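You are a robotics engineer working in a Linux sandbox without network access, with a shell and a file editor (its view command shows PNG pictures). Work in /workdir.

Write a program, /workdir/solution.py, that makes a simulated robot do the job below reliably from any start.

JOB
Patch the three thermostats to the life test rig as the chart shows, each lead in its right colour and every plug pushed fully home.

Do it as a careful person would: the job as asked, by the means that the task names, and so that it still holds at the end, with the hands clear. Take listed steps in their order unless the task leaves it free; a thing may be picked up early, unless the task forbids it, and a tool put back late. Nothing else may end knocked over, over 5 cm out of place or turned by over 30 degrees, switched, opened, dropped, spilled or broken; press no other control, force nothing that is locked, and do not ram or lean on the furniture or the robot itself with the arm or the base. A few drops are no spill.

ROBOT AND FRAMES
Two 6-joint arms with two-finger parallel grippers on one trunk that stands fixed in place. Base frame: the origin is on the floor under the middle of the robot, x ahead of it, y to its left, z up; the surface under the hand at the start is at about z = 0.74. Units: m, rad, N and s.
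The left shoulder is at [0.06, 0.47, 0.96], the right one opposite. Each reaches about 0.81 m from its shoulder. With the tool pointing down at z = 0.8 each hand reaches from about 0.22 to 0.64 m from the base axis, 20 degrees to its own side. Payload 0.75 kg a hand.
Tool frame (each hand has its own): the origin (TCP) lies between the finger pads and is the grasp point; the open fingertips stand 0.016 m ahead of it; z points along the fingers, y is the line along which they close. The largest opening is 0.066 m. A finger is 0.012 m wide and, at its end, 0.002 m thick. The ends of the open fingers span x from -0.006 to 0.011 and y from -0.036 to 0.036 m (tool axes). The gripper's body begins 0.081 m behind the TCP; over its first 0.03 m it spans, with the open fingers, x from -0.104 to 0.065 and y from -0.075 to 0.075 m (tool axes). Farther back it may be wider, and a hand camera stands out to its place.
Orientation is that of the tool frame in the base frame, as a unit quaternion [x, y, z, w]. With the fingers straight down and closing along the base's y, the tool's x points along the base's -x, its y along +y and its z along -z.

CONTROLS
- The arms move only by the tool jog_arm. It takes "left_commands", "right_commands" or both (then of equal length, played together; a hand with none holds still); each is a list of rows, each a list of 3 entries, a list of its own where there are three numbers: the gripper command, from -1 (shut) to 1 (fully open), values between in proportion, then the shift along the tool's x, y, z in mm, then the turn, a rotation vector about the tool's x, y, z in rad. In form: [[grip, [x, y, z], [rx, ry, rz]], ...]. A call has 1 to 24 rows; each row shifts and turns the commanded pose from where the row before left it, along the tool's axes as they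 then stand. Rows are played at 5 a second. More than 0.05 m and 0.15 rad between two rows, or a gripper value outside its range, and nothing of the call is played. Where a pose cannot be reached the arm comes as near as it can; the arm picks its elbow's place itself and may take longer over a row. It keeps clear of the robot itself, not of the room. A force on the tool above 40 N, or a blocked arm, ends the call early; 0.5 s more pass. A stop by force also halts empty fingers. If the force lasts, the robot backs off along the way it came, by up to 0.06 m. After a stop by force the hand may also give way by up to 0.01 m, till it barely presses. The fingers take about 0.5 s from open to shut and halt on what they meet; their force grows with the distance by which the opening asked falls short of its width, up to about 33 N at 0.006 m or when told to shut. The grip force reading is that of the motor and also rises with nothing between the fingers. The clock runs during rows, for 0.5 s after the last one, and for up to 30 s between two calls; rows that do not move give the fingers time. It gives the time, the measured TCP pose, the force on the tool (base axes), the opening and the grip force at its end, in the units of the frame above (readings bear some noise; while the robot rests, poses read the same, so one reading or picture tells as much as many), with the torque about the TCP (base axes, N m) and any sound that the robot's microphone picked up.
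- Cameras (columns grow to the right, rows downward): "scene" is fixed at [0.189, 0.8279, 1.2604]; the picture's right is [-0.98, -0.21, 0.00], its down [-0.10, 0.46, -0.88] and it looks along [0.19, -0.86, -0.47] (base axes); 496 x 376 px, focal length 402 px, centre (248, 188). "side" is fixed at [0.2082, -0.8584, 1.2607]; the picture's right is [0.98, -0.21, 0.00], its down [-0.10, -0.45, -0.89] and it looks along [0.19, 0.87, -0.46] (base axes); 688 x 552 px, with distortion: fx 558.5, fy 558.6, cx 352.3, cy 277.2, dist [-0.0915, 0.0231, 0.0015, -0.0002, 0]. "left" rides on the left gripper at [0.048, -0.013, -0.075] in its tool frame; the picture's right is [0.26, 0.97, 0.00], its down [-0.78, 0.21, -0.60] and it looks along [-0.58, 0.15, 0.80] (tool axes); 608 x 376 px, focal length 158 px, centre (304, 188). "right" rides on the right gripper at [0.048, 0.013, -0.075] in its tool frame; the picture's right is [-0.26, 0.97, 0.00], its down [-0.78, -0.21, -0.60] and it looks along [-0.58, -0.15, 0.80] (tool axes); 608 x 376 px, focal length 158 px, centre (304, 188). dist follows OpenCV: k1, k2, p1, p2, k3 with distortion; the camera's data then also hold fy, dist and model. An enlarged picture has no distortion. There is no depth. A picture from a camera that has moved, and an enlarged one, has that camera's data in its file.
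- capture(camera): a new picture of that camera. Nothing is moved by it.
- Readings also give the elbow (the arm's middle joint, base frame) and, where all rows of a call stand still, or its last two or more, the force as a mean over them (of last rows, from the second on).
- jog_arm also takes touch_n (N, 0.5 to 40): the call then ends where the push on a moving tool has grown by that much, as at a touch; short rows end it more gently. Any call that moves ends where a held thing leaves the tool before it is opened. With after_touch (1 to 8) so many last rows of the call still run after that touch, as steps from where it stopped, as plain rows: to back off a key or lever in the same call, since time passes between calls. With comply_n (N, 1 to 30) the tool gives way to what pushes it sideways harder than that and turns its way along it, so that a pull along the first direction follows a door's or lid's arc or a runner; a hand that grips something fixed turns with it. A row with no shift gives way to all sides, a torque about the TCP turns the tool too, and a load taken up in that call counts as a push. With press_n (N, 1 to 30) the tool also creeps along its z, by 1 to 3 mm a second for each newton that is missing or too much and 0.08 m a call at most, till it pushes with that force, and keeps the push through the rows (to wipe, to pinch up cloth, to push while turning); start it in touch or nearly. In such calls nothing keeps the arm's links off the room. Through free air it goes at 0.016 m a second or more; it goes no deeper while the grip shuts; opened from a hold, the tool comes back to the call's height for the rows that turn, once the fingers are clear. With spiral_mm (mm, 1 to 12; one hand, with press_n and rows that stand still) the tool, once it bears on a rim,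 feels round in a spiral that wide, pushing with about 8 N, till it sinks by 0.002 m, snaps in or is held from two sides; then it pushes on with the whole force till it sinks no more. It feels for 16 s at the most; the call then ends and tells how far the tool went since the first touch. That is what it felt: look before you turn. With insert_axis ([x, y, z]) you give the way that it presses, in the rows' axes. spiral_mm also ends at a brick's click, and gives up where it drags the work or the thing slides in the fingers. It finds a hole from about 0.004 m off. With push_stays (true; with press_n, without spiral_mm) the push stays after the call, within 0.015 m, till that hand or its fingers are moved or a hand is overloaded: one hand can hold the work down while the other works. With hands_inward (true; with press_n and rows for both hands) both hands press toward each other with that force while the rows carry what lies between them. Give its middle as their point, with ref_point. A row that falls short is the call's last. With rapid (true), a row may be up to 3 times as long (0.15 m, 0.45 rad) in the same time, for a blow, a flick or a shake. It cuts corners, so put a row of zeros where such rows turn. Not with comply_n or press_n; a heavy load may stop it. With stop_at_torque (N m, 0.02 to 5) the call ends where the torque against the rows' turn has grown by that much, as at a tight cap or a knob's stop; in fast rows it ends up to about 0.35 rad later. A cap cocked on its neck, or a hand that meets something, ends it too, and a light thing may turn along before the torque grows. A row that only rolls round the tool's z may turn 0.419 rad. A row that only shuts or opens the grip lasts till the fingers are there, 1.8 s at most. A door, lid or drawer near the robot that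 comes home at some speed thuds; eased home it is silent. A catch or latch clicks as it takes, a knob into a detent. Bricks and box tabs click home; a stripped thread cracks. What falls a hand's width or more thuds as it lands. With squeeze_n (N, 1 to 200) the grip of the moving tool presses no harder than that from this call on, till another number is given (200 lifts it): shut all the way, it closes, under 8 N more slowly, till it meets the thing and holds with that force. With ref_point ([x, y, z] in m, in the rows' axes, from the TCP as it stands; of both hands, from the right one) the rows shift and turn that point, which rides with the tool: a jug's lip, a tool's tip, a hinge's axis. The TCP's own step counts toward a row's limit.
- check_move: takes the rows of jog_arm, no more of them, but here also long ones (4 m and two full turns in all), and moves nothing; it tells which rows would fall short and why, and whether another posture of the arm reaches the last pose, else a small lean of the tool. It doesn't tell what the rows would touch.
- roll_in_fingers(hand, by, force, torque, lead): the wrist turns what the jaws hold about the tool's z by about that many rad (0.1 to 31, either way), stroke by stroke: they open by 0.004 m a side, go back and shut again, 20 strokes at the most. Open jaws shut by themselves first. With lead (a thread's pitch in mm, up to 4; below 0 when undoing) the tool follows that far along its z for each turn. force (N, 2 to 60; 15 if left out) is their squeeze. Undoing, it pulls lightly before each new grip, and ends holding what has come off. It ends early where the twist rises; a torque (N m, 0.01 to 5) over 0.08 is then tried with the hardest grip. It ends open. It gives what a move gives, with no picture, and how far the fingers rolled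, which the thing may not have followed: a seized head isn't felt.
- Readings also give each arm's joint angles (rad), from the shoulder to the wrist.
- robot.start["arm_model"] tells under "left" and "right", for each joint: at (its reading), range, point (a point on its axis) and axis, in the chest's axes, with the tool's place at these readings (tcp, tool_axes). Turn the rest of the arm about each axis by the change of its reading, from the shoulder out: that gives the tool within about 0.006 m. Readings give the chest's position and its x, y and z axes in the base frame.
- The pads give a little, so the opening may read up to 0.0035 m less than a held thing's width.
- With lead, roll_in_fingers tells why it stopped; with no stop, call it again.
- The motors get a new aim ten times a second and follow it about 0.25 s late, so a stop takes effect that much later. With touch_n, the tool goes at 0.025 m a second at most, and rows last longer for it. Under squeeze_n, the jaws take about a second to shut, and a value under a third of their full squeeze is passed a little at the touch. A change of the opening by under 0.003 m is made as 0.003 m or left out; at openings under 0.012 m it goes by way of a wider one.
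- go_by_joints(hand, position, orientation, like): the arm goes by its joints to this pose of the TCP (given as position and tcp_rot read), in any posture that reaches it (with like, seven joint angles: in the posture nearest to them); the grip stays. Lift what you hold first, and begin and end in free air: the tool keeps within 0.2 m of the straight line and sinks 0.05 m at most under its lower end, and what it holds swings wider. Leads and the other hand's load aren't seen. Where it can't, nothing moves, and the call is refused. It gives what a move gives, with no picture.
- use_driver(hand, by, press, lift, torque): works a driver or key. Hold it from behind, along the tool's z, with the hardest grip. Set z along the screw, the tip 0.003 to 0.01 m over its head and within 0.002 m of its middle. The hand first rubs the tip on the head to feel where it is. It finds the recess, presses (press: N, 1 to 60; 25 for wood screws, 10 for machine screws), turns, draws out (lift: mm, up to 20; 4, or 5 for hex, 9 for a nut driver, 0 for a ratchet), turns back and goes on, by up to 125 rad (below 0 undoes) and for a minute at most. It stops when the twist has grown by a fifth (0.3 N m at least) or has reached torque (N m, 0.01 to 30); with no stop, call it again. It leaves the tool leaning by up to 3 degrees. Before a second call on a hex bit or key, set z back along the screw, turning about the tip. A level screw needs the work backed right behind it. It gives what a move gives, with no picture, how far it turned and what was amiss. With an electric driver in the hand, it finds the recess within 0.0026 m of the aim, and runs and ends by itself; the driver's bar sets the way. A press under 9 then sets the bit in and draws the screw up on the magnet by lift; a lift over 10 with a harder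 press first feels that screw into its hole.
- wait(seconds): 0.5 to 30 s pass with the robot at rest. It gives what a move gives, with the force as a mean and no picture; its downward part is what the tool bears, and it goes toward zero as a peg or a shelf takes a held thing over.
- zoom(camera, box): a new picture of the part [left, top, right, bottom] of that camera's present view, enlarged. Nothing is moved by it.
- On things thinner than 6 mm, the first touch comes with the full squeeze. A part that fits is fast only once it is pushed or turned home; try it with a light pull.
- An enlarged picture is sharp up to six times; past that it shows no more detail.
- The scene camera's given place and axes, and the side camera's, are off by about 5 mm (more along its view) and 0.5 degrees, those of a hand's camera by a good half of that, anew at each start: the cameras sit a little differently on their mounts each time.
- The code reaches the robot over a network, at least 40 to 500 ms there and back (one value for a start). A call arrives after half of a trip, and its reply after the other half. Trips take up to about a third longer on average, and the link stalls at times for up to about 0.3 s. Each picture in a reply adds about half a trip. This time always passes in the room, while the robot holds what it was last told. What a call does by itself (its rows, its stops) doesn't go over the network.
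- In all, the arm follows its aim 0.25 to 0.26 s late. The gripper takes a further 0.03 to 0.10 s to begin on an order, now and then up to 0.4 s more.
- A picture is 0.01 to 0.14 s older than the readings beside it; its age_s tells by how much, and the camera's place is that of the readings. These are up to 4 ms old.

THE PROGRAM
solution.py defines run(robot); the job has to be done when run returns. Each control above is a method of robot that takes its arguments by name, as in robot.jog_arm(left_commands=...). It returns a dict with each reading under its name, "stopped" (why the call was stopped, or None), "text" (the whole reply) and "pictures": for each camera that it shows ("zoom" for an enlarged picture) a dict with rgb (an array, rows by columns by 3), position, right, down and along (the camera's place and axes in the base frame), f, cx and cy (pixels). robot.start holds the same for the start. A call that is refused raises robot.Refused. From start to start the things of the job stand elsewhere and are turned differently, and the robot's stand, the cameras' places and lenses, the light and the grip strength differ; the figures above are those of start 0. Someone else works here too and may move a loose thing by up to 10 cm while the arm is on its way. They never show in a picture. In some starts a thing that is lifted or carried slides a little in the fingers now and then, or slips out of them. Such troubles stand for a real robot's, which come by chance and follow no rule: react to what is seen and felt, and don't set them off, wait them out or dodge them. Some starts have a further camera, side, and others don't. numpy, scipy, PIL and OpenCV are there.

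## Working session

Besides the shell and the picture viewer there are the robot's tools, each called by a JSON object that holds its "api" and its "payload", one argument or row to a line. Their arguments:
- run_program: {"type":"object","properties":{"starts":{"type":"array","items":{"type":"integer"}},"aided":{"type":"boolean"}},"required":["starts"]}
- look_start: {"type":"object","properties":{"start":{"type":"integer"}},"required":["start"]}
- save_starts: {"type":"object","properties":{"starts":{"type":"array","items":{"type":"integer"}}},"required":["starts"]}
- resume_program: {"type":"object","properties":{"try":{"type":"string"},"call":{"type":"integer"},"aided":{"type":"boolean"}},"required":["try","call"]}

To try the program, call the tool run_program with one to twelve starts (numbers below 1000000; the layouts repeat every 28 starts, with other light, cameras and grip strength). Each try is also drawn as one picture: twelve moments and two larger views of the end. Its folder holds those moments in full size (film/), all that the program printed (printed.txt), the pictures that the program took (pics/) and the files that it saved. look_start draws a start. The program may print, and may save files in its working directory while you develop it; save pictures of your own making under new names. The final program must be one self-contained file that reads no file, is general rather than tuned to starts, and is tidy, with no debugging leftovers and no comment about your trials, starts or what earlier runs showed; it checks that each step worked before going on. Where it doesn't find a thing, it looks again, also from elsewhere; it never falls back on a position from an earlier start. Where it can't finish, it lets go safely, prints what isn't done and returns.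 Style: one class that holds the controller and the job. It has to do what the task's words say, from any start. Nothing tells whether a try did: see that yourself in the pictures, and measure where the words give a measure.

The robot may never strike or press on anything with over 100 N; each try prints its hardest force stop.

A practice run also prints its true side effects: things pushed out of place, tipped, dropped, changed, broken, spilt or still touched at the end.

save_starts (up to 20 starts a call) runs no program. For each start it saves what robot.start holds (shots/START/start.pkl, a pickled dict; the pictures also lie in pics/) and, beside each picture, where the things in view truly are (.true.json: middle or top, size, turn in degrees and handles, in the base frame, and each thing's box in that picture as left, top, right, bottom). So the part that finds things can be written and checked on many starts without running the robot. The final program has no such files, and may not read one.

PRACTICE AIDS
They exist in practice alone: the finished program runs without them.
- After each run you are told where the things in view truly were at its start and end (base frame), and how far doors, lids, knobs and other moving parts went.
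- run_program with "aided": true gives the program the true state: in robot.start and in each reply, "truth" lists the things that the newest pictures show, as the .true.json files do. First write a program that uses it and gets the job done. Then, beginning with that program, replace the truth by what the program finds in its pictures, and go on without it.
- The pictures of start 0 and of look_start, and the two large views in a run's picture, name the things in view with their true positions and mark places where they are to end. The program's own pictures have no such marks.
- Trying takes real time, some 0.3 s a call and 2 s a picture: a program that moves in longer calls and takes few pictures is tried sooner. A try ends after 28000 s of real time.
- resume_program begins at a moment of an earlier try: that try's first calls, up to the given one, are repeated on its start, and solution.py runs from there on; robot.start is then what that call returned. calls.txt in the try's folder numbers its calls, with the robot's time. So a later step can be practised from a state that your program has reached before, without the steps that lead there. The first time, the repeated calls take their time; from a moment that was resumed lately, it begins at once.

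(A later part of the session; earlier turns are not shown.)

```bash
cd /workdir; cat src/b_core.py
```

```text
class Trouble(Exception):
    """A step did not work out."""


class Patcher:
    """Arm control, self-calibration and the patching job."""

    # Half width of each joint's friction band (rad).
    PLAY = np.array([0.0060, 0.0105, 0.0075, 0.0025, 0.0020, 0.0040])
    STIFFNESS = np.array([80.0, 160.0, 160.0, 75.0, 75.0, 30.0])
    # Expected size of an arm's errors: joint offsets, sag, camera shift, camera turn.
    ERROR_SPREAD = np.r_[0.03, 0.015, 0.025, 0.07, 0.035, 0.06, 1e-6, [0.08] * 5, [0.003] * 3, [0.005] * 3]
    RIG_GUESS = np.array([0.54, 0.0, BENCH_Z + SOCKET_HEIGHT, 0.0])
    RIG_SPREAD = np.array([0.2, 0.2, 0.002, 0.05])

    def __init__(self, robot):
        self.robot = robot
        self.reading = robot.start
        self.arms = {hand: self.describe_arm(hand) for hand in HANDS}
        self.rig = self.RIG_GUESS.copy()
        self.ring_sightings = []
        self.seated = {}
        self.connections = [
            Record(station=station, colour=RING_KINDS[SOCKET_NAMES.index(terminal)],
                   sockets=(6 * station + tab, 6 * station + SOCKET_NAMES.index(terminal)))
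            for station, terminals in enumerate(CHART) for tab, terminal in enumerate(terminals)]

    # ------------------------------------------------------------------ arm model

    def describe_arm(self, hand):
        start = self.robot.start
        model, picture = start["arm_model"][hand], start["pictures"][hand]
        tcp = np.array(start[hand + "_position"])
        tool = rot(rotvec(np.array(model["tool_axes"]).T))
        joint_axes = np.array(model["axis"])[JOINTS]
        camera = rot(rotvec(np.array([picture[key] for key in ("right", "down", "along")]).T))
        zero = np.array(model["at"])[JOINTS]
        return Record(
            hand=hand, zero=zero, limits=np.array(model["range"])[JOINTS], tcp=tcp, tool=tool,
            joint_axes=joint_axes / norm(joint_axes)[:, None],
            joint_points=np.array(model["point"])[JOINTS] + tcp - model["tcp"],
            mount=(picture["position"] - tcp) @ tool, mount_axes=tool.T @ camera, picture=picture,
            errors=np.zeros(len(self.ERROR_SPREAD)), q=zero.copy(), lead=np.zeros(6),
            grip=1.0, parked=False, held=None, jaw_middle=None, touches=[])

    @staticmethod
    def chain(arm, q):
        """Tool pose, joint axes and joint points for one or many sets of joint angles."""
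        turn, shift = np.eye(3), np.zeros(q.shape[:-1] + (3,))
        axes, points = [], []
        for j, (axis, point) in enumerate(zip(arm.joint_axes, arm.joint_points)):
            points.append(turn @ point + shift)
            turn = turn @ rot((q[..., j, None] - arm.zero[j]) * axis)
            shift = points[-1] - turn @ point
            axes.append(turn @ axis)
        return turn @ arm.tcp + shift, turn @ arm.tool, np.stack(axes, -2), np.stack(points, -2)

    def true_chain(self, arm, q, errors=None):
        """Like chain, with the joints' offsets and their sag under the hand's weight."""
        errors = arm.errors if errors is None else errors
        tcp, tool, axes, points = self.chain(arm, q)
        weight_at = (tcp - 0.09 * tool[..., 2])[..., None, :]
        load = (np.cross(weight_at - points, -EZ) * axes).sum(-1)
        return self.chain(arm, q + errors[:6] + errors[6:12] * load)

    def camera_pose(self, arm, q, errors=None):
        errors = arm.errors if errors is None else errors
        tcp, tool = self.true_chain(arm, q, errors)[:2]
        return tcp + tool @ (arm.mount + errors[12:15]), tool @ arm.mount_axes @ rot(errors[15:])

    def solve(self, arm, tcp, tool, q, true=True):
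        """Joint angles near q for a tool pose, or None."""
        q = np.array(q, float)
        for _ in range(40):
            at, turned, axes, points = (self.true_chain if true else self.chain)(arm, q)
            miss = np.r_[tcp - at, 0.2 * rotvec(tool @ turned.T)]
            if norm(miss) < 2e-5:
                break
            slope = np.vstack([np.cross(axes, at - points).T, 0.2 * axes.T])
            step = np.linalg.solve(slope.T @ slope + 2e-5 * np.eye(6), slope.T @ miss)
            q = np.clip(q + step * min(1, 0.35 / np.abs(step).max()), *arm.limits.T)
        return q if norm(miss) < 0.001 else None

    def joints_at(self, arm, tcp, tool, rough):
        """Joint angles that go with a pose reading, finer than the joints' own readings."""
        q = self.solve(arm, tcp, tool, rough, true=False)
        return rough if q is None or np.abs(q - rough).max() > 0.05 else q

    def pose(self, arm):
        return self.true_chain(arm, arm.q)[:2]

    def reach(self, arm, tcp, tool):
        """Joint angles for a tool pose in the arm's usual posture, or None."""
        offset = tcp - arm.joint_points[0]
        waist = np.arctan2(offset[1], offset[0]) * arm.joint_axes[0, 2]
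        yaw = np.arctan2(-tool[0, 1], tool[1, 1])
        twist = arm.zero[5] - arm.zero[0] + waist + yaw * arm.joint_axes[5, 2]
        return self.solve(arm, tcp, tool, [waist, 0.6, 1.4, 0.0, 0.8, (twist + np.pi) % (2 * np.pi) - np.pi])

    def comfort(self, arm, tcp, tool):
        """1 for a pose well away from joint limits and singular postures, below 0 for a bad one."""
        q = self.reach(arm, tcp, tool)
        if q is None:
            return -5.0
        return min((q[4] - 0.25) / 0.25, (arm.limits[1, 1] - 0.02 - q[1]) / 0.12, (q[2] - 0.45) / 0.3,
                   (2.85 - abs(q[5])) / 0.3, (1.9 - abs(q[3])) / 0.5, 1.0)

    # ------------------------------------------------------------------ motion

    def jog(self, arm, rows, aim=None):
        """Play rows, and keep track of how far each joint's command leads the joint."""
        aim = arm.q + arm.lead if aim is None else aim
        self.reading = reading = self.robot.jog_arm(**{arm.hand + "_commands": rows})
        arm.q = self.joints_at(arm, np.array(reading[arm.hand + "_position"]),
                               Rotation.from_quat(reading[arm.hand + "_tcp_rot"]).as_matrix(),
                               np.array(reading[arm.hand + "_joint angles"])[JOINTS])
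        arm.lead = np.zeros(6) if "now the measured one" in reading["text"] else aim - arm.q
        arm.parked = False
        return reading

    def rows_through(self, arm, aims, step, rest):
        """Rows that lead the commanded pose in straight lines through these joint angles."""
        rows = []
        at, turned = self.chain(arm, arm.q + arm.lead)[:2]
        for aim in aims:
            tcp, tool = self.chain(arm, aim)[:2]
            turn = rotvec(turned.T @ tool)
            count = int(max(norm(tcp - at) / step, norm(turn) / 0.12)) + 1
            for k in range(count):
                shift = (tcp - at) @ turned @ rot(turn * k / count) / count
                rows.append([arm.grip, (1000 * shift).tolist(), (turn / count).tolist()])
            at, turned = tcp, tool
        return rows + [[arm.grip, [0, 0, 0], [0, 0, 0]]] * rest

    def move(self, arm, *poses, step=0.03, rest=1):
        """Go through true tool poses in free air, allowing for the joints' friction."""
        aims = [arm.q]
        for tcp, tool in poses:
            goal = self.reach(arm, tcp, tool)
            if goal is None:
                raise Trouble(f"the {arm.hand} arm cannot reach {np.round(tcp, 3)}")
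            aims.append(goal)
        travel, before = aims[-1] - aims[-2], arm.q
        moving = np.abs(travel) > 0.0015
        aims[-1] = aims[-1] + np.where(moving, np.sign(travel) * self.PLAY, arm.lead * (len(poses) == 1))
        rows = self.rows_through(arm, aims[1:], step, rest)
        for first in range(0, len(rows), 24):
            stopped = self.jog(arm, rows[first:first + 24], aims[-1])["stopped"]
            if stopped:
                arm.lead = np.clip(arm.lead, -self.PLAY, self.PLAY)
                raise Trouble(stopped)
        miss = norm(self.pose(arm)[0] - poses[-1][0])
        if miss < 0.012:
            slid = (np.abs(arm.q - before) > 0.004) & (np.abs(travel) > 0.004)
            usual = np.where(slid, np.sign(travel) * self.PLAY, np.clip(arm.lead, -self.PLAY, self.PLAY))
            arm.lead += (0.7 if np.abs(arm.q - before).max() > 0.1 else 0.3) * (usual - arm.lead)
        return miss

    def steer(self, arm, goal, load=0.0, step=0.006):
        """A short move by joints that may end in touch; joints that are not to move keep their command."""
        travel = goal - arm.q
        aim = goal + np.where(np.abs(travel) > 0.0005, np.sign(travel) * self.PLAY, arm.lead) + load
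        return self.jog(arm, self.rows_through(arm, [aim], step, rest=2), aim)

    def fine_goal(self, arm, point, target, tool, weights, wrist_only=False):
        """Joint angles that bring a point of the tool to a nearby target.

        The large joints stick and jump on very short steps, so those are left to the wrist.
        """
        tcp, turned, axes, points = self.true_chain(arm, arm.q)
        at = tcp + turned @ point
        weights = np.r_[weights, 0.02, 0.02, 0.02]
        slope = np.vstack([np.cross(axes, at - points).T, axes.T]) * weights[:, None]
        miss = np.r_[target - at, rotvec(tool @ turned.T)] * weights
        free = np.array([not wrist_only] * 3 + [True] * 3)
        for _ in range(3):
            travel = np.linalg.solve((slope * free).T @ (slope * free) + 1e-4 * np.eye(6), (slope * free).T @ miss)
            free[:3] &= np.abs(travel[:3]) > 0.004
        return arm.q + travel * free

    def set_opening(self, arm, opening):
        arm.grip = 2 * opening / FULL_OPENING - 1
        return self.jog(arm, [[arm.grip, [0, 0, 0], [0, 0, 0]]])[arm.hand + "_opening"]

    # ------------------------------------------------------------------ pictures

    def aim_view(self, view):
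        view.origin, view.axes = self.camera_pose(view.arm, view.q)
        return view

    def blind_view(self, arm, q=None):
        """The geometry of the hand camera's whole picture, without taking it."""
        picture = arm.picture
        return self.aim_view(Record(arm=arm, q=arm.q if q is None else q, f=picture["f"], image=picture["rgb"],
                                    centre=np.array([picture["cx"], picture["cy"]]) - 0.5))

    def look(self, arm, points, margin=4):
        """An enlarged picture from the hand camera that takes in these points."""
        whole = self.blind_view(arm)
        size = np.array(whole.image.shape[1::-1])
        pixels = np.clip(project(whole, points), 0, size)
        low, high = pixels.min(0) - margin, pixels.max(0) + margin
        half = size / 2 * np.clip(((high - low) / size).max(), 1 / 6.3, 1)
        middle = np.clip((low + high) / 2, half, size - half)
        box = np.round(np.r_[middle - half, middle + half]).astype(int).tolist()
        picture = self.robot.zoom(camera=arm.hand, box=box)["pictures"]["zoom"]
        tool = rot(rotvec(np.array([picture[key] for key in ("right", "down", "along")]).T)) @ arm.mount_axes.T
        arm.q = self.joints_at(arm, picture["position"] - tool @ arm.mount, tool, arm.q)
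        return self.aim_view(Record(
            arm=arm, q=arm.q, f=picture["f"], centre=np.array([picture["cx"], picture["cy"]]) - 0.5,
            image=cv2.GaussianBlur(picture["rgb"].astype(np.float32), (0, 0), 0.8)))

    # ------------------------------------------------------------------ the rig

    def rig_axes(self):
        return rot(self.rig[3] * EZ)

    def sockets(self, rig=None):
        rig = self.rig if rig is None else rig
        return rig[:3] - SOCKET_OFFSETS[:, None] * rot(rig[3] * EZ)[:, 1]

    def note_ring(self, view, index, ring):
        line = sight_lines(view, project(view, ring.centre))
        self.ring_sightings.append(Record(hand=view.arm.hand, q=view.q, index=index, line=line / norm(line)))

    def calibrate(self, scales=(0.001,)):
        """Fit the rig's place and both arms' errors to all sightings of sockets."""
        count = len(self.ERROR_SPREAD)
        spread = np.r_[self.RIG_SPREAD, self.ERROR_SPREAD, self.ERROR_SPREAD]
        guess = np.r_[self.RIG_GUESS, np.zeros(2 * count)]
        groups = []
        for k, hand in enumerate(HANDS):
            seen = [s for s in self.ring_sightings if s.hand == hand]
            if seen:
                postures, which = np.unique([s.q for s in seen], axis=0, return_inverse=True)
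                groups.append((self.arms[hand], slice(4 + k * count, 4 + (k + 1) * count), postures,
                               which.ravel(), [s.index for s in seen], np.array([s.line for s in seen])))

        def misses(x):
            values, parts = guess + x * spread, []
            for arm, part, postures, which, indices, lines in groups:
                origins, axes = self.camera_pose(arm, postures, values[part])
                local = np.einsum("ni,nij->nj", self.sockets(values[:4])[indices] - origins[which], axes[which])
                parts.append(local - lines * norm(local)[:, None])
            return np.vstack(parts)

        def residuals(x, scale):
            miss = misses(x)
            return np.r_[(miss / (1 + (norm(miss)[:, None] / scale) ** 2) ** 0.4).ravel() / 0.0004, x]

        x = (np.r_[self.rig, self.arms["left"].errors, self.arms["right"].errors] - guess) / spread
        for scale in scales:
            x = least_squares(residuals, x, args=(scale,), max_nfev=12).x
        values = guess + x * spread
        self.rig = values[:4]
        self.arms["left"].errors, self.arms["right"].errors = values[4:].reshape(2, count)
        return np.median(norm(misses(x)))

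    def name_rings(self, views, gate, coloured_only=False):
        """Match the rings in these views with the rig's sockets."""
        self.ring_sightings = []
        for view in views:
            self.aim_view(view)
            for ring in find_rings(view, self.rig[:3], self.rig_axes()):
                if coloured_only and (ring.kind == "white" or abs(ring.centre[1] - view.origin[1]) > 0.19):
                    continue
                distances = norm(self.sockets() - ring.centre)
                distances[np.array(RING_KINDS * 3) != ring.kind] = np.inf
                if distances.min() < gate:
                    self.note_ring(view, distances.argmin(), ring)

    def park(self, arm):
        tcp, tool = self.pose(arm)
        self.move(arm, (np.r_[min(tcp[0], 0.42), tcp[1], max(tcp[2], 0.90)], tool),
                  (np.array([0.36, 0.38 * SIDE[arm.hand], 0.96]), tool_axes()), step=0.045)
        arm.parked = True

    def use(self, hand):
        """The arm of this hand, with the other one out of its way."""
        for other in self.arms.values():
            if other.hand != hand and not other.parked:
                self.park(other)
        return self.arms[hand]

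    def survey_rig(self):
        """Look at the sockets from several postures, to find the rig and calibrate both arms."""
        views = []
        self.park(self.arms["right"])
        for hand, arm in self.arms.items():
            side = SIDE[hand]
            for x, y, z, yaw, pitch, roll in ((0.42, 0.30, 0.90, 0, 30, 0), (0.42, 0.14, 0.90, 15, 35, 0),
                                              (0.41, 0.00, 0.88, -15, 35, 0), (0.42, 0.02, 0.83, 0, 20, 25),
                                              (0.42, 0.14, 0.81, 30, 15, 0), (0.42, 0.20, 0.81, -30, 15, 0),
                                              (0.42, 0.30, 0.81, 0, 15, 0)):
                self.move(arm, (np.array([x, side * y, z]), tool_axes(side * yaw, pitch, -side * roll)), step=0.04, rest=2)
                origin = self.blind_view(arm).origin
                ahead = origin[1] + side * np.tan(np.radians(yaw)) * (self.rig[0] - origin[0])
                for middle in (-0.12, 0.12) if pitch > 25 else (0,):
                    views.append(self.look(arm, [[self.rig[0], ahead + middle + dy, self.rig[2] + dz]
                                                 for dy in (-0.13, 0.13) for dz in (-0.04, 0.04)]))
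            self.park(arm)
        self.name_rings(views, 0.12, coloured_only=True)
        self.calibrate((0.03, 0.005))
        for gate in (0.012, 0.005):
            self.name_rings(views, gate)
            miss = self.calibrate((0.004, 0.001))
        return miss
```

```bash
cd /workdir; cat src/c_job.py
```

```text
    # ------------------------------------------------------------------ the leads

    def bench_z(self):
        return self.rig[2] - SOCKET_HEIGHT

    def clearance(self, point):
        """How far a point lies in front of the rig."""
        return (self.rig[:3] - point) @ self.rig_axes()[:, 0]

    def scan(self, arm, x, y):
        """Look down on the bench from one viewpoint, and find the plugs and which belong together."""
        eye, views = np.array([x, y, 1.04]), []
        tcp, tool = self.pose(arm)
        poses = [(np.r_[min(tcp[0], 0.44), tcp[1], 0.89], tool)] if tcp[2] < 0.87 else []
        first, last = np.degrees(np.arctan2([0.19 - x, self.rig[0] + 0.03 - x], eye[2] - BENCH_Z))
        for pitch in np.linspace(last - 20, first + 9, 3):
            tool = tool_axes(0, pitch)
            self.move(arm, *poses, (eye - tool @ arm.mount, tool), step=0.045, rest=2)
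            views.append(self.look(arm, [eye + [np.tan(np.radians(pitch + tilt)), across, -1]
                                         for tilt in (-12, 21) for across in (-0.85, 0.85)]))
            poses = []
        top = top_view(views, (0.15, y - 0.3), (self.rig[0] + 0.002, y + 0.3), 0.0008)
        for plug in self.seated.values():
            plug.mate = None
        seated = [self.seated[socket] for link in self.open_links() for socket in link.sockets if socket in self.seated]
        sure, doubtful = find_plugs(top)
        plugs = sure + [plug for colour in COLOURS for plug in pair_plugs(top, colour, seated + sure, doubtful)]
        self.dbg_scan(views, top, plugs)  #DBG
        return Record(top=top, plugs=plugs)

    def grip_pose(self, origin, yaw, grip):
        """The tool pose that holds a plug lying with this origin and heading, the fingertips on the bench."""
        tool = tool_axes(yaw, grip.pitch, grip.roll)
        pitch, roll = np.radians([grip.pitch, grip.roll])
        height = FINGER_END * np.cos(pitch) + HALF_WIDTH * (abs(np.sin(pitch)) + abs(np.sin(roll)))
        middle = np.r_[origin[:2], self.bench_z() + HALF_WIDTH] - rot(np.radians(yaw) * EZ)[:, 0] * grip.back
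        return middle + tool[:, 2] * (height - HALF_WIDTH) / tool[2, 2], tool

    def socket_pose(self, socket, pitch, roll):
        tool = self.rig_axes() @ tool_axes(0, pitch, roll)
        return self.sockets()[socket] - 0.018 * self.rig_axes()[:, 0] - 0.012 * tool[:, 2], tool

    def best_roll(self, arm, socket, pitch):
        """The score and the roll of the best posture for plugging into a socket."""
        return max((self.comfort(arm, *self.socket_pose(socket, pitch, -SIDE[arm.hand] * roll)) - 0.012 * roll,
                    -SIDE[arm.hand] * roll) for roll in (0, 10, 20, 28, 35))

    def plan_grip(self, plug, socket):
        """The best arm and grip for taking a plug straight to a socket, or None."""
        options = []
        for hand, arm in self.arms.items():
            if min(SIDE[hand] * plug.origin[1], SIDE[hand] * self.sockets()[socket][1]) < -0.1:
                continue
            for pitch in (10, 16, 22, 28):
                score = self.best_roll(arm, socket, pitch)[0] - 0.02 * abs(pitch - 17)
                grip = Record(hand=hand, pitch=pitch, roll=0, back=0.018)
                ease = self.comfort(arm, *self.grip_pose(plug.origin, heading(plug), grip))
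                if min(score + 0.3, ease) > 0.1:
                    options.append((score + ease, grip))
        return max(options, key=lambda option: option[0])[1] if options else None

    def plan_shift(self, scene, plug, socket=None):
        """An arm, a grip and a clear spot to lay a plug down, where it can be taken to the socket."""
        grips = [Record(hand=hand, pitch=pitch, roll=-SIDE[hand] * roll, back=0.018)
                 for hand in HANDS if SIDE[hand] * plug.origin[1] > -0.1
                 for pitch in (16, 0, 30, -15, 42) for roll in (0, 12)]
        for grip in grips:
            grip.score = (self.comfort(self.arms[grip.hand], *self.grip_pose(plug.origin, heading(plug), grip))
                          - 0.015 * abs(grip.pitch - 16) - 0.04 * abs(grip.roll))
        grips = sorted((grip for grip in grips if grip.score > -1), key=lambda grip: -grip.score)[:3]
        top = scene.top
        clutter = sum(tint(top.image, colour) > 0.4 for colour in COLOURS) + ~top.seen
        clutter = cv2.blur(clutter.astype(np.float32), (int(0.04 / top.cell), int(0.07 / top.cell)))
        aim = plug.origin[1] if socket is None else self.sockets()[socket][1]
        spots = np.array([[x, y, LYING_Z] for x in np.arange(0.37, self.rig[0] - 0.06, 0.015)
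                          for y in plug.origin[1] + np.arange(-0.2, 0.201, 0.01)])
        costs = (1 - sample(1 - clutter, project(top, spots - [0.012, 0, 0])[None])[0]
                 + 0.3 * norm(spots - plug.origin) + 0.2 * np.abs(spots[:, 1] - aim))
        if plug.mate and plug.mate.socket is not None:
            costs += 10 * np.clip(norm(spots - plug.mate.origin) - 0.2, 0, None)
        for spot in spots[np.argsort(costs)]:
            if norm(spot - plug.origin) < 0.025:
                continue
            takers = [hand for hand in HANDS if socket is None or SIDE[hand] * aim > -0.02]
            if all(SIDE[hand] * spot[1] < -0.03 for hand in takers):
                continue
            for grip in grips:
                if (SIDE[grip.hand] * spot[1] > -0.06
                        and self.comfort(self.arms[grip.hand], *self.grip_pose(spot, 0, grip)) > 0.1
                        and (socket is None or self.plan_grip(Record(origin=spot, axes=np.eye(3)), socket))):
                    return grip, spot
        raise Trouble("there is no place to lay the plug down")

    def refit(self, arm, plug, margin, least_share):
        """Look closely at a plug on the bench, and make sure that it is still there."""
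        view = self.look(arm, plug_box(plug.origin, plug.axes, margin))
        fits = []
        for shift in ((0, 0, 0), (0.005, 0, 0), (-0.005, 0, 0), (0, 0.003, 0), (0, -0.003, 0)):
            fit = fit_plug(view, plug.origin + plug.axes @ shift, plug.axes, plug.colour,
                           (0.004, 0.004, 0.002, 0.2, 0.06, 0.15), (18, 12, 8, 5, 3, 3))
            fits += [fit] if fit else []
            if fit and fit.share > 0.7:
                break
        fit = max(fits, key=lambda fit: fit.share, default=None)
        self.dbg_view("near", view, [fit])  #DBG
        if not fit or fit.share < least_share or norm(fit.origin - plug.origin) > 0.012:
            raise Trouble("the plug is not where it was")
        return fit

    def see_held(self, arm, also=()):
        """Look at the plug in the fingers and update its pose there. Gives the view."""
        held = arm.held
        tcp, tool = self.pose(arm)
        view = self.look(arm, np.vstack([plug_box(tcp + tool @ held.origin, tool @ held.axes, 0.005), *also]))
        tcp, tool = self.pose(arm)
        origin, axes = tcp + tool @ held.origin, tool @ held.axes
        fits = []
        for ahead, down in ((0, 0), (0.006, 0), (-0.006, 0), (0, 0.004), (0.012, 0), (0.006, 0.004), (-0.012, 0)):
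            fit = fit_plug(view, origin + axes @ [ahead, 0, -down], axes, held.colour,
                           (0.003, 0.001, 0.002, 0.1, 0.1, 0.03), (14, 9, 6, 4, 3))
            fits += [fit] if fit else []
            if fit and fit.share > 0.55:
                break
        fit = max(fits, key=lambda fit: fit.share, default=None)
        self.dbg_view("held", view, [fit])  #DBG
        if not fit or fit.share < 0.35:
            raise Trouble("the plug does not sit well in the fingers")
        held.origin, held.axes = (fit.origin - tcp) @ tool, tool.T @ fit.axes
        return view

    def touch_bench(self, arm, tcp, tool):
        """Lower the fingertips till they rest lightly on the bench. Gives how much too high they stand."""
        usual = np.median(arm.touches) if arm.touches else 0.0
        self.move(arm, (tcp + (usual + 0.001) * EZ, tool), step=0.008)
        for _ in range(5):
            height = self.pose(arm)[0][2]
            lower = np.r_[tcp[:2], height - 0.0025]
            self.steer(arm, self.fine_goal(arm, np.zeros(3), lower, tool, (0.3, 0.3, 1)))
            if height - self.pose(arm)[0][2] < 0.0009:
                break
        self.ease(arm)
        return self.pose(arm)[0][2] - tcp[2] - usual

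    def ease(self, arm):
        """Take the load off the hand, and leave it where it is."""
        aim = arm.q + np.clip(arm.lead, -0.5 * self.PLAY, 0.5 * self.PLAY)
        self.jog(arm, self.rows_through(arm, [aim], 0.012, rest=0), aim)

    def pick(self, plug, grip):
        """Take a plug off the bench. The fingers come down shut, so that no cable gets between them."""
        arm = self.use(grip.hand)
        arm.grip = -0.97

        def above(height):
            tcp, tool = self.grip_pose(plug.origin, heading(plug), grip)
            return tcp - (arm.jaw_middle or 0.0) * tool[:, 1] + height * EZ, tool

        self.move(arm, above(0.11), above(0.06), step=0.04, rest=2)
        plug = self.refit(arm, plug, 0.008, 0.25)
        roll = (np.arctan2(plug.axes[2, 1], plug.axes[2, 2]) + np.pi / 4) % (np.pi / 2) - np.pi / 4
        width = 2 * HALF_WIDTH * (np.cos(roll) + abs(np.sin(roll)))
        self.move(arm, above(0.035))
        self.move(arm, above(width + (np.median(arm.touches) + 0.0015 if arm.touches else 0.003)), step=0.012, rest=2)
        self.set_opening(arm, width + (0.013 if arm.jaw_middle is None else 0.008))
        plug = self.refit(arm, plug, 0.006, 0.4)
        tcp, tool = above(width + 0.002)
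        if abs((tcp - self.pose(arm)[0]) @ tool[:, 1]) > 0.0012:
            self.steer(arm, self.fine_goal(arm, FINGER_END * EZ, tcp + FINGER_END * tool[:, 2], tool, (1, 1, 0.3)))
        too_high = self.touch_bench(arm, *above(0))
        self.say("touch %.1f" % (too_high * 1e3), (self.pose(arm)[0] - above(0)[0]) * 1e3)  #DBG
        if too_high > 0.0065:
            raise Trouble("a finger stands on something beside the plug")
        tcp, tool = self.pose(arm)
        arm.held = held = Record(colour=plug.colour, origin=(plug.origin - tcp) @ tool,
                                 axes=tool_axes(0, grip.pitch).T, grip=grip, home=(tcp, tool))
        held.origin[1] = arm.jaw_middle or held.origin[1]
        opening = self.set_opening(arm, 0)
        self.say("opening", opening, "roll %.0f" % np.degrees(roll))  #DBG
        if not 0.009 < opening < min(width + 0.001, 0.0168):
            raise Trouble("the fingers did not close on the plug alone")
        if opening > 0.0122:
            held.axes = held.axes @ rot(np.sign(roll) * max(abs(roll), 0.3) * EX)
        arm.touches.append(tcp[2] - above(0)[0][2])
        self.move(arm, (tcp + 0.025 * EZ - 0.004 * plug.axes[:, 0], tool), step=0.015)
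        view = self.see_held(arm)
        if arm.jaw_middle is None:
            arm.jaw_middle = held.origin[1]
        tcp, tool = self.pose(arm)
        spine = held.origin + np.outer(np.linspace(0.002, -0.022, 25), held.axes[:, 0]) - HALF_WIDTH * EZ
        riding = (other_tint(sample(view.image, project(view, tcp + spine @ tool.T)[None]), held.colour) > 0.55).sum()
        self.say("riding", riding)  #DBG
        if riding > 2:
            raise Trouble("another cable lies on the plug")
        return arm

    def holding(self, arm, origin, axes):
        """The tool pose that puts the held plug's origin here, its pin along axes' x and the jaws along y."""
        pin = arm.held.axes[:, 0]
        up = np.cross(pin, EY) / norm(np.cross(pin, EY))
        tool = axes @ np.array([pin, np.cross(up, pin), up])
        return origin - tool @ arm.held.origin, tool

    def carry(self, arm, tcp, tool):
        """Carry the held plug over the other leads and down to a tool pose."""
        start, turned = self.pose(arm)
        height = self.bench_z() + 0.082
        start = start - self.rig_axes()[:, 0] * max(0.05 - self.clearance(start), 0)
        for pose in ((np.r_[start[:2], height], turned), (np.r_[tcp[:2], height], tool), (tcp, tool)):
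            miss = self.move(arm, pose, step=0.02)
            self.say("carry miss %.1f" % (miss * 1e3), self.reading[arm.hand + "_ft_force"])  #DBG
            if miss > 0.012 and self.move(arm, pose) > 0.012:
                raise Trouble("the lead has caught on something")

    def lay_down(self, arm, tcp, tool):
        self.move(arm, (tcp + 0.003 * EZ, tool), step=0.015)
        self.let_go(arm)

    def let_go(self, arm):
        arm.held = None
        self.set_opening(arm, 0.021)
        tcp, tool = self.pose(arm)
        self.move(arm, (tcp + 0.03 * (EZ - tool[:, 2]), tool), step=0.02, rest=0)

    def shift(self, scene, plug, socket=None):
        grip, spot = self.plan_shift(scene, plug, socket)
        self.say("shift to", spot * 1e3, grip)  #DBG
        arm = self.pick(plug, grip)
        tcp, tool = self.grip_pose(spot, 0, grip)
        self.carry(arm, tcp + 0.03 * EZ, tool)
        self.lay_down(arm, tcp + np.median(arm.touches) * EZ, tool)

    # ------------------------------------------------------------------ plugging in

    def pin_offset(self, arm, mouth):
        """Where the held plug's tip is, seen from a socket's mouth: depth, to the left, upward."""
        tcp, tool = self.pose(arm)
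        return (tcp + tool @ (arm.held.origin + PIN_LENGTH * arm.held.axes[:, 0]) - mouth) @ self.rig_axes()

    def press(self, arm, mouth, axes, depth, force):
        """Aim the pin at a depth, and lead each joint by as much as makes a straight push of this force."""
        inward = axes[:, 0]
        goal = self.solve(arm, *self.holding(arm, mouth + (depth - PIN_LENGTH) * inward, axes), arm.q)
        if goal is None:
            raise Trouble("the socket is out of reach")
        joint_axes, points = self.true_chain(arm, goal)[2:]
        levers = np.cross(joint_axes, mouth - points)
        travel = np.linalg.solve(np.hstack([levers, joint_axes]).T, np.r_[inward, 0, 0, 0])
        aim = goal + np.tanh(travel / 0.3) * self.PLAY + force * levers @ inward / self.STIFFNESS
        reading = self.jog(arm, self.rows_through(arm, [aim], 0.045 if force else 0.004, rest=1), aim)
        self.dbg_push(arm, force, self.pin_offset(arm, mouth), goal)  #DBG
        return reading

    def push_home(self, arm, mouth, axes):
        """Push the pin in, step by step and harder wherever it sticks. Tells whether it snapped home."""
        depth, force, snapped = self.pin_offset(arm, mouth)[0], 3.0, False
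        for _ in range(18):
            reading = self.press(arm, mouth, axes, min(depth + 0.003, PIN_LENGTH + 0.0015), force)
            gain = self.pin_offset(arm, mouth)[0] - depth
            depth += gain
            if snapped:
                break
            snapped = "snap" in reading["text"]
            if not snapped and gain < 0.0015:
                if depth < 0.0009 or (depth < 0.0045 and force > 11) or force > 29:
                    break
                force += 3 if depth < 0.0045 else 4
        self.ease(arm)
        return snapped

    def insert(self, arm, socket):
        """Bring the held plug to a socket, guide its pin in and push it home."""
        held, rig_axes, mouth = arm.held, self.rig_axes(), self.sockets()[socket]
        pitch = np.degrees(np.arcsin(held.axes[2, 0]))
        axes = rig_axes @ rot(np.radians(self.best_roll(arm, socket, pitch)[1]) * EX)

        def before(point, gap):
            return self.holding(arm, point - (gap + PIN_LENGTH) * rig_axes[:, 0], axes)

        self.carry(arm, *before(mouth, 0.028))
        for across in ((0, 0), (0, 0), (0, 0.0007), (0.0007, 0), (-0.0007, 0), (0, -0.0007)):
            self.move(arm, before(mouth, 0.017), step=0.01, rest=2)
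            view = self.see_held(arm, [mouth + rig_axes @ [0, y, z] for y in (-0.012, 0.012) for z in (-0.012, 0.012)])
            ring = fit_ring(view, mouth, rig_axes, slack=0.05)
            self.dbg_ring(view, ring, mouth, socket)  #DBG
            if ring and ring.share > 0.35 and ring.kind == RING_KINDS[socket % 6]:
                mouth = ring.centre
            target = mouth + rig_axes[:, 1:] @ across
            self.move(arm, before(target, 0.003), step=0.008, rest=2)
            self.say("  gap", self.pin_offset(arm, target) * 1e3)  #DBG
            self.press(arm, target, axes, 0.002, 0)
            if self.push_home(arm, target, axes):
                break
            if self.pin_offset(arm, mouth)[0] > 0.008:
                self.say("NOT HOME")  #DBG
                break
            self.say("MISS")  #DBG
            self.move(arm, before(mouth, 0.012), step=0.008)
            self.move(arm, before(mouth, 0.028), step=0.02)
        else:
            raise Trouble("the pin does not find the socket")
        self.dbg_after(arm, mouth)  #DBG
        self.let_go(arm)
        self.seated[socket] = Record(colour=held.colour, origin=mouth, axes=axes, socket=socket, mate=None)

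    # ------------------------------------------------------------------ the job

    def open_links(self):
        return [link for link in self.connections if not all(socket in self.seated for socket in link.sockets)]

    def in_the_way(self, scene, socket, but):
        """Free plugs that a plug in this socket would cover."""
        return [plug for plug in scene.plugs if plug is not but and self.clearance(body_middle(plug)) < 0.06
                and abs(body_middle(plug)[1] - self.sockets()[socket][1]) < 0.025]

    def next_plug(self, scene, station, patience):
        """The plug to handle next at a station, and its socket."""
        open_links = [link for link in self.open_links() if link.station == station]
        for link in open_links:
            for done, socket in (link.sockets, link.sockets[::-1]):
                if done in self.seated:
                    mate = self.seated[done].mate
                    if not mate or mate.socket is not None:
                        raise Trouble("the other end of the lead is not to be seen")
                    return mate, socket
        options = []
        for link in open_links:
            ys = self.sockets()[list(link.sockets), 1]
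            leads = [(plug, plug.mate) for plug in scene.plugs if plug.colour == link.colour and plug.mate
                     and plug.mate.socket is None and body_middle(plug)[1] > body_middle(plug.mate)[1]]
            outward = 0.1 * (1 - station)
            lead = min(leads, key=lambda lead: abs(lead[0].origin[1] + lead[1].origin[1] - ys.sum() - 2 * outward),
                       default=None)
            if lead:
                travel = (ys.sum() - lead[0].origin[1] - lead[1].origin[1]) / 2
                if abs(travel) < 0.16 + 0.05 * patience:
                    first = int(travel < 0)
                    loop = loop_of(*self.sockets()[list(link.sockets)], -self.rig_axes()[:, 0])
                    covered = sum(norm(loop - body_middle(plug)[:2]).min() < 0.016
                                  for plug in scene.plugs if all(plug is not end for end in lead))
                    options.append((min(self.clearance(body_middle(plug)) for plug in lead) + 0.1 * covered,
                                    lead[first], link.sockets[first]))
        if not options:
            raise Trouble("no lead of the right colour is to be seen")
        return min(options, key=lambda option: option[0])[1:]

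    def recover(self):
        """Lay down what the fingers hold, and draw the hands up."""
        for arm in self.arms.values():
            try:
                if arm.held:
                    tcp, tool = arm.held.home
                    if norm(self.pose(arm)[0] - tcp) > 0.04:
                        self.carry(arm, tcp + 0.03 * EZ, tool)
                    self.lay_down(arm, tcp, tool)
            except Trouble:
                self.let_go(arm)

    def patch_station(self, station):
        sockets = range(6 * station, 6 * station + 6)
        middle = self.sockets()[sockets, 1].mean()
        hand, troubles = "left" if middle > -0.1 else "right", 0
        for _ in range(24):
            if all(socket in self.seated for socket in sockets):
                break
            try:
                y = middle + (0, 0.06, -0.06)[troubles % 3]
                hand = hand if SIDE[hand] * y > -0.06 else HANDS[y < 0]
                scene = self.scan(self.use(hand), 0.30, y)
                plug, socket = self.next_plug(scene, station, troubles)
                blockers = self.in_the_way(scene, socket, plug)
                grip = self.plan_grip(plug, socket)
                self.say("== socket", socket, plug.colour, plug.origin * 1e3, round(heading(plug)), grip, len(blockers))  #DBG
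                if blockers:
                    self.shift(scene, blockers[0])
                elif grip:
                    hand = grip.hand
                    self.insert(self.pick(plug, grip), socket)
                else:
                    self.shift(scene, plug, socket)
                troubles = 0
            except Trouble as trouble:
                self.say("TROUBLE", trouble)  #DBG
                troubles += 1
                self.recover()
                if troubles > 5:
                    break

    def do_job(self):
        self.survey_rig()
        self.dbg_point("survey")  #DBG
        for station in (0, 2, 1):
            self.patch_station(station)
            self.dbg_point("station%d" % station)  #DBG
        for arm in self.arms.values():
            self.park(arm)
```

```bash
cd /workdir; cat src/a2_table.py; cat src/dev.py src/z_dev.py build.sh; cat tmp/ins.py; ls runs | tail -12
```

```text
def top_view(views, low, high, cell):
    """Views from one viewpoint, merged into one that looks straight down on the bench."""
    origin = np.mean([view.origin for view in views], 0)
    xs, ys = np.arange(low[0], high[0], cell), np.arange(low[1], high[1], cell)
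    grid = np.stack(np.meshgrid(xs, ys, [LYING_Z], indexing="ij"), -1)[:, :, 0]
    total, weights = np.zeros(grid.shape, np.float32), np.zeros(grid.shape[:2], np.float32)
    for view in views:
        pixels = project(view, grid)
        size = np.array(view.image.shape[1::-1])
        weight = np.clip(np.minimum(pixels - 1, size - 2 - pixels).min(-1), 0, 60) ** 2
        if len(views) > 1:
            rays = (grid - view.origin) @ view.axes @ view.arm.mount_axes.T
            weight *= np.clip((rays[..., 0] / np.abs(rays[..., 2]) + FINGER_SLOPE) / 0.1, 0, 1) ** 2
        total += sample(view.image, pixels) * weight[..., None]
        weights += weight
    return Record(image=total / np.maximum(weights, 1e-6)[..., None], seen=weights > 0, origin=origin, cell=cell,
                  axes=np.array([EY, EX, -EZ]).T, f=(origin[2] - LYING_Z) / cell,
                  centre=(origin[1::-1] - [ys[0], xs[0]]) / cell)


def plug_guesses(top, own, other):
    """Middles and headings of the patches in a top view that are shaped like a plug's body."""
    cell = 0.0015
    shrink = top.cell / cell
    own, other = (cv2.resize(mask, None, fx=shrink, fy=shrink, interpolation=cv2.INTER_AREA) for mask in (own, other))
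    x, y = np.mgrid[-18:19, -18:19] * cell
    angles, scores = np.arange(18) * np.pi / 18, []
    for angle in angles:
        along = np.abs(x * np.cos(angle) + y * np.sin(angle))
        across = np.abs(y * np.cos(angle) - x * np.sin(angle))
        body = (along < BODY_LENGTH / 2) & (across < HALF_WIDTH)
        around = (along < BODY_LENGTH / 2 + 0.006) & (across < HALF_WIDTH + 0.006) & ~body
        filled, covered = (cv2.filter2D(mask, -1, body / body.sum()) for mask in (own, other))
        scores.append(filled + np.minimum(0.6 * covered, filled) - 0.5 * cv2.filter2D(own, -1, around / around.sum()))
    best, which = np.max(scores, 0), np.argmax(scores, 0)
    peaks = np.argwhere((best > 0.5) & (best == cv2.dilate(best, np.ones((7, 7)))))
    return [(on_plane(top, (peak[::-1] + 0.5) / shrink - 0.5, LYING_Z * EZ, EZ), angles[which[tuple(peak)]])
            for peak in peaks[np.argsort(-best[tuple(peaks.T)])][:40]]


def match_plug(top, maps, middle, angle):
    """The best match of a plug's shape near a guess, by what shows on its body, on its pin and round it."""
    lean = np.abs((middle - top.origin) @ rot(angle * EZ))[:2] / (top.origin[2] - LYING_Z)
    length, width = np.array([BODY_LENGTH / 2, HALF_WIDTH]) + HALF_WIDTH * lean * 0.8
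    body = [(x, y) for x in np.linspace(-1, 1, 9) * (length - 0.0015) for y in np.linspace(-1, 1, 5) * (width - 0.0015)]
    boot = [(-0.021, y) for y in (-0.002, 0.002)]
    pin = [(x, 0) for x in np.linspace(length + 0.003, 0.028, 5)]
    rim = ([(x, side * (width + 0.003)) for x in np.linspace(-0.012, 0.012, 5) for side in (1, -1)]
           + [(x, side * 0.0045) for x in (length + 0.003, length + 0.006) for side in (1, -1)]
           + [(-length - 0.005, side * (width + 0.001)) for side in (1, -1)])
    places = complex(*middle[:2]) + np.exp(1j * angle) * np.add.outer(np.arange(-8, 9), 1j * np.arange(-4, 5)).ravel() / 1000
    turns = np.exp(1j * (angle + np.radians(np.arange(-16, 17, 4))))
    values = []
    for points, image in zip((body + boot, pin, rim), maps):
        spots = (places[:, None, None] + turns[:, None] * (np.array(points) @ [1, 1j])).reshape(-1, len(points))
        values.append(sample(image, project(top, np.stack([spots.real, spots.imag, 0 * spots.real + LYING_Z], -1))).mean(1))
    scores = values[0] + 0.4 * values[1] - 0.6 * values[2]
    place, turn = divmod(scores.argmax(), len(turns))
    axes = rot(np.angle(turns[turn]) * EZ)
    return dict(origin=np.array([places[place].real, places[place].imag, LYING_Z]) + axes[:, 0] * BODY_LENGTH / 2,
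                axes=axes, score=scores.max() / 1.4)


def find_plugs(top):
    """The sure and the doubtful plugs that lie on the bench, best match first."""
    grey = top.image.min(2)
    bench = cv2.medianBlur(grey.astype(np.uint8), 21) + 8.0
    steel = np.clip((grey / bench - 1.1) / 0.5, 0, 1).astype(np.float32)
    masks = {colour: np.clip((tint(top.image, colour) - 0.25) / 0.35, 0, 1) for colour in COLOURS}
    coloured = cv2.morphologyEx(np.max(list(masks.values()), 0), cv2.MORPH_CLOSE, np.ones((5, 5)))
    matches = []
    for colour, own in masks.items():
        maps = (0.6 * own + 1.4 * coloured - 1, np.maximum(2 * steel, coloured) - 1, own)
        matches += [Record(colour=colour, socket=None, mate=None, **match_plug(top, maps, middle, angle + turn))
                    for middle, angle in plug_guesses(top, own, coloured - own) for turn in (0, np.pi)]
    sure, doubtful = [], []
    for plug in sorted(matches, key=lambda plug: -plug.score):
        rivals = [other.colour for other in sure if norm(body_middle(plug) - body_middle(other)) < 0.0105]
        if plug.score > 0.1 and plug.colour not in rivals:
            (sure if plug.score > SURE_SCORE and not rivals else doubtful).append(plug)
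    return sure, doubtful


def body_middle(plug):
    return plug.origin - plug.axes[:, 0] * BODY_LENGTH / 2


def plug_box(origin, axes, pad):
    """Corners of a box round a plug."""
    return np.array([[x, y, z] for x in (PIN_LENGTH + pad, -PLUG_REAR - pad)
                     for y in (-HALF_WIDTH - pad, HALF_WIDTH + pad) for z in (-HALF_WIDTH, HALF_WIDTH)]) @ axes.T + origin


def follow_cable(top, roughness, start, ends):
    """The cost of the best smooth path, one lead long, from a plug's rear to each other plug's."""
    def rear(plug):
        at, behind = project(top, plug.origin - np.outer([PLUG_REAR, PLUG_REAR + 0.005], plug.axes[:, 0])) @ [1, 1j]
        return at * top.cell, (behind - at) / abs(behind - at)

    step, turns = 0.004, np.linspace(-0.4, 0.4, 9)
    place, course = (np.array([value]) for value in rear(start))
    cost, best, goals = np.zeros(1), np.full(len(ends), np.inf), [rear(end) for end in ends]
    for length in np.arange(step, CABLE_LENGTH + 0.09, step):
        course = (course[:, None] * np.exp(1j * turns)).ravel()
        place = np.repeat(place, len(turns)) + step * course
        pixels = np.c_[place.real, place.imag] / top.cell
        cost = (cost[:, None] + 2.5 * turns ** 2).ravel() + 1 - sample(1 - roughness, pixels[None])[0]
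        order = np.argsort(cost)
        cells = np.round(np.c_[place.real / 0.002, place.imag / 0.002, np.angle(course) / 0.2]) @ [1e6, 1e2, 1]
        keep = order[np.sort(np.unique(cells[order], return_index=True)[1])[:900]]
        place, course, cost = place[keep], course[keep], cost[keep]
        for k, (end, (at, outward)) in enumerate(zip(ends, goals)):
            raised = (start.socket is not None) + (end.socket is not None)
            stretch = (length - CABLE_LENGTH - 0.015 * raised) / (0.015 + 0.012 * raised)
            total = cost + np.abs((place - at) / 0.004) ** 2 + 2 * np.abs(course + outward) ** 2 + stretch ** 2
            best[k] = min(best[k], total.min())
    return best


def pair_plugs(top, colour, plugs, doubtful):
    """Trace the cables of one colour, and give each plug its mate. Gives the doubtful plugs that are mates."""
    plugs, doubtful = ([plug for plug in group if plug.colour == colour][:most]
                       for group, most in ((plugs, 8), (doubtful, 14)))
    masks = {c: cv2.GaussianBlur((tint(top.image, c) > 0.4).astype(np.float32), (0, 0), 0.001 / top.cell)
             for c in COLOURS}
    hidden = np.clip(sum(masks[c] for c in COLOURS if c != colour) + ~top.seen, 0, 1)
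    roughness = (np.clip(1 - 1.15 * masks[colour], 0, 1) * (1 - 0.7 * hidden)).astype(np.float32)
    count, ends = len(plugs), plugs + doubtful
    costs = np.array([follow_cable(top, roughness, plug, ends) for plug in plugs]).reshape(count, len(ends))
    costs[:, :count] = np.minimum(costs[:, :count], costs[:, :count].T)
    costs[:, count:] += [2 * UNPAIRED_COST * (SURE_SCORE - plug.score) for plug in doubtful]

    def pairings(rest):
        if not rest:
            yield 0.0, []
            return
        for cost, pairs in pairings(rest[1:]):
            yield cost + UNPAIRED_COST, pairs
        for other in rest[1:]:
            if costs[rest[0], other] < 2 * UNPAIRED_COST:
                for cost, pairs in pairings([k for k in rest[1:] if k != other]):
                    yield cost + costs[rest[0], other], pairs + [(rest[0], other)]

    def join(a, b, margin):
        ends[a].mate, ends[b].mate = ends[b], ends[a]
        ends[a].margin = ends[b].margin = margin
        ends[a].cost = ends[b].cost = costs[a, b]  #DBG

    ranked = sorted(pairings(list(range(count))))
    for a, b in ranked[0][1]:
        join(a, b, next(cost for cost, pairs in ranked if (a, b) not in pairs) - ranked[0][0])
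    for a, b in sorted(np.ndindex(costs.shape), key=lambda pair: costs[pair]):
        if b >= count and not ends[a].mate and not ends[b].mate and costs[a, b] < 2 * UNPAIRED_COST:
            join(a, b, 2 * UNPAIRED_COST - costs[a, b])
    return [plug for plug in doubtful if plug.mate]


def loop_of(first, second, outward):
    """Points along the cable of a lead that is plugged into two sockets, as seen from above."""
    t = np.linspace(0, 1, 30)[:, None]
    reach = 0.175 - 0.22 * norm(first - second)
    return (first + (second - first) * (3 * t ** 2 - 2 * t ** 3) + outward * (PLUG_REAR + 3 * reach * t * (1 - t)))[:, :2]


import pickle, time, sys, os
np.set_printoptions(precision=2, suppress=True, linewidth=200, floatmode='fixed')
class Spy:
    """dev only: counts calls"""
    def __init__(s, robot, n=0): s.r = robot; s.n = n; s.start = robot.start; s.Refused = robot.Refused; s.last = robot.start
    def __getattr__(s, k):
        f = getattr(s.r, k)
        def g(**kw):
            s.n += 1; s.last = f(**kw); return s.last
        return g
def checkpoint(P, name):
    d = {k: v for k, v in P.__dict__.items() if k != 'robot'}
    pickle.dump((P.robot.n, d), open(f'cp_{name}.pkl', 'wb')); print('checkpoint', name, 'call', P.robot.n)
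def restore(robot, path):
    n, d = pickle.load(open(path, 'rb')); P = Patcher.__new__(Patcher); P.__dict__.update(d); P.robot = Spy(robot, n); return P
def slim(v):
    d = dict(v.__dict__); d['image'] = v.image.round().astype(np.uint8)
    if 'arm' in d: d['arm'] = Record(hand=v.arm.hand, mount=v.arm.mount, mount_axes=v.arm.mount_axes, errors=v.arm.errors.copy())
    return Record(**d)
def draw(v, plugs=(), rings=(), name=None, axes=np.eye(3)):
    im = np.ascontiguousarray(np.clip(v.image, 0, 255).astype(np.uint8)[..., ::-1])
    for p in plugs:
        if p is None: continue
        pts = plug_outline(v, p.origin, p.axes, 5)[0]
        if len(pts):
            for u in project(v, pts @ p.axes.T + p.origin): cv2.circle(im, tuple(int(x) for x in u.round()), 0, (255, 255, 0), 1)
    for r in rings:
        if r is None: continue
        t = np.linspace(0, 6.3, 40)
        for u in project(v, r.centre + r.radius * (np.cos(t)[:, None] * axes[:, 1] + np.sin(t)[:, None] * axes[:, 2])):
            cv2.circle(im, tuple(int(x) for x in u.round()), 1, (0, 255, 0), -1)
    if name: cv2.imwrite(name, im)
    return im

class Dev(Patcher):
    out = None; k = 0; pushes = []
    def say(s, *a):
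        if Dev.out is None: Dev.out = open('log.txt', 'w')
        a = [' '.join(f'{k}={v:.3g}' if not isinstance(v, str) else v for k, v in x.__dict__.items()) if isinstance(x, Record) else x for x in a]
        print('%3d' % s.robot.n, *a, file=Dev.out, flush=True)
    def dbg_point(s, name):
        d = {k: v for k, v in s.__dict__.items() if k != 'robot'}
        pickle.dump((s.robot.n, d), open(f'cp_{name}.pkl', 'wb')); s.say('checkpoint', name)
    def dbg_scan(s, views, top, plugs):
        s.dbg_point('%03d' % s.robot.n)
        im = draw(top, plugs)
        for p in plugs + list(s.seated.values()):
            m = getattr(p, 'mate', None)
            if m: cv2.line(im, *[tuple(int(x) for x in project(top, e.origin - .038 * e.axes[:, 0])) for e in (p, m)], (255, 0, 255), 1)
        cv2.imwrite('d%03d_top.jpg' % s.robot.n, im)
        pickle.dump((slim(top), s.seated, s.rig), open('d%03d_top.pkl' % s.robot.n, 'wb'))
        s.say('scan', ' '.join('%s%.0f/%.0f%s' % (p.colour[0], p.origin[0] * 1e3, p.origin[1] * 1e3, ('' if p.mate and p.margin > 6 else '?') + ('' if p.score > SURE_SCORE else '~')) for p in sorted(plugs, key=lambda p: -p.origin[1])))
    def dbg_view(s, tag, view, fits):
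        draw(view, fits, name='d%03d_%s.jpg' % (s.robot.n, tag)); f = fits[0]; arm = view.arm; tcp, tool = s.pose(arm)
        if f is None or f.share < .55: pickle.dump((slim(view), f, tcp, tool, arm.held), open('d%03d_%s.pkl' % (s.robot.n, tag), 'wb'))
        if f is None: s.say(tag, None); return
        s.say(tag, (f.origin if tag == 'near' else (f.origin - tcp) @ tool) * 1e3, np.degrees(rotvec(f.axes if tag == 'near' else tool_axes(0, arm.held.grip.pitch) @ tool.T @ f.axes)), '%.2f' % f.share)
    def dbg_ring(s, view, ring, mouth, socket):
        s.say('ring', *([(ring.centre - mouth) * 1e3, '%.2f' % ring.share, ring.kind] if ring else [None]))
    def dbg_push(s, arm, force, off, goal):
        r = s.reading; F = np.array(r.get(arm.hand + '_mean force', r[arm.hand + '_ft_force'])); tool = s.pose(arm)[1]
        s.say('  push', force, off * 1e3, F, r[arm.hand + '_moment'], np.degrees(rotvec(tool @ s.true_chain(arm, goal)[1].T)), 'SNAP' if 'snap' in r['text'] else '', (r['stopped'] or '')[:90])
        Dev.pushes.append((arm.hand, force, arm.q.copy(), arm.lead.copy(), F, np.array(r[arm.hand + '_moment']), off, 'snap' in r['text'], r['stopped'], s.true_chain(arm, arm.q)))
        pickle.dump(Dev.pushes, open('pushes.pkl', 'wb'))
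    def dbg_after(s, arm, mouth):
        try: s.see_held(arm)
        except Trouble: pass
        tcp, tool = s.pose(arm); s.say('  shoulder', (tcp + tool @ arm.held.origin - mouth) * 1e3, s.reading[arm.hand + '_ft_force'])

def run(robot):
    P = Dev(Spy(robot)); t0 = time.time()
    try: P.do_job()
    finally:
        L = open('log.txt').read()
        print('seated', len(P.seated), 'not home', L.count('NOT HOME'), 'miss', L.count('MISS'), 'troubles', L.count('TROUBLE'), 'shifts', L.count('shift to'), 'real %.0f s' % (time.time() - t0))
#!/bin/bash
cd /workdir; cat src/a_head.py src/a2_table.py src/b_core.py src/c_job.py src/dev.py src/z_dev.py $1 > solution.py; python3 -c "import solution"
import sys,re
# compact insertion log
for r in sys.argv[1:]:
    print('#####',r); cur=''
    for l in open(f'/workdir/runs/{r}/log.txt'):
        l=re.sub(r'\[ +','[',re.sub(' +',' ',l.strip())); w=l.split()
        if '==' in l: print(cur); cur=f'{w[0]} s{w[3]} {w[4][0]} '+re.search(r'(left|right|None)',l).group(1)[0]+' '
        elif ' ring' in l: cur+='\n     R'+' '.join(w[3:6])
        elif ' gap ' in l: v=[float(x) for x in re.search(r'\[(.*?)\]',l).group(1).split()]; cur+=' G(%.1f %.1f %.1f)'%tuple(v)
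        elif ' push ' in l:
            v=[float(x) for x in re.search(r'\[(.*?)\]',l).group(1).split()]; f=float(w[2])
            cur+=(' %g:%.1f(%.1f %.1f)'%(f,*v) if f in(0,) or 'SNAP' in l or v[0]<.9 else ' %g:%.1f'%(f,v[0]))+('!' if 'SNAP' in l else '')+('[F]' if 'force on' in l else '[B]' if 'blocked' in l else '')
        elif 'MISS' in l or 'NOT HOME' in l or 'TROUBLE' in l: cur+=' '+' '.join(w[1:8])
        elif 'shoulder' in l: cur+=' sh'+re.search(r'\[(.*?)\]',l).group(0)
    print(cur)
010_start8
011_start8
012_start0
012_start8
013_start0
013_start13
013_start17
013_start2
013_start21
013_start26
013_start5
013_start8
```

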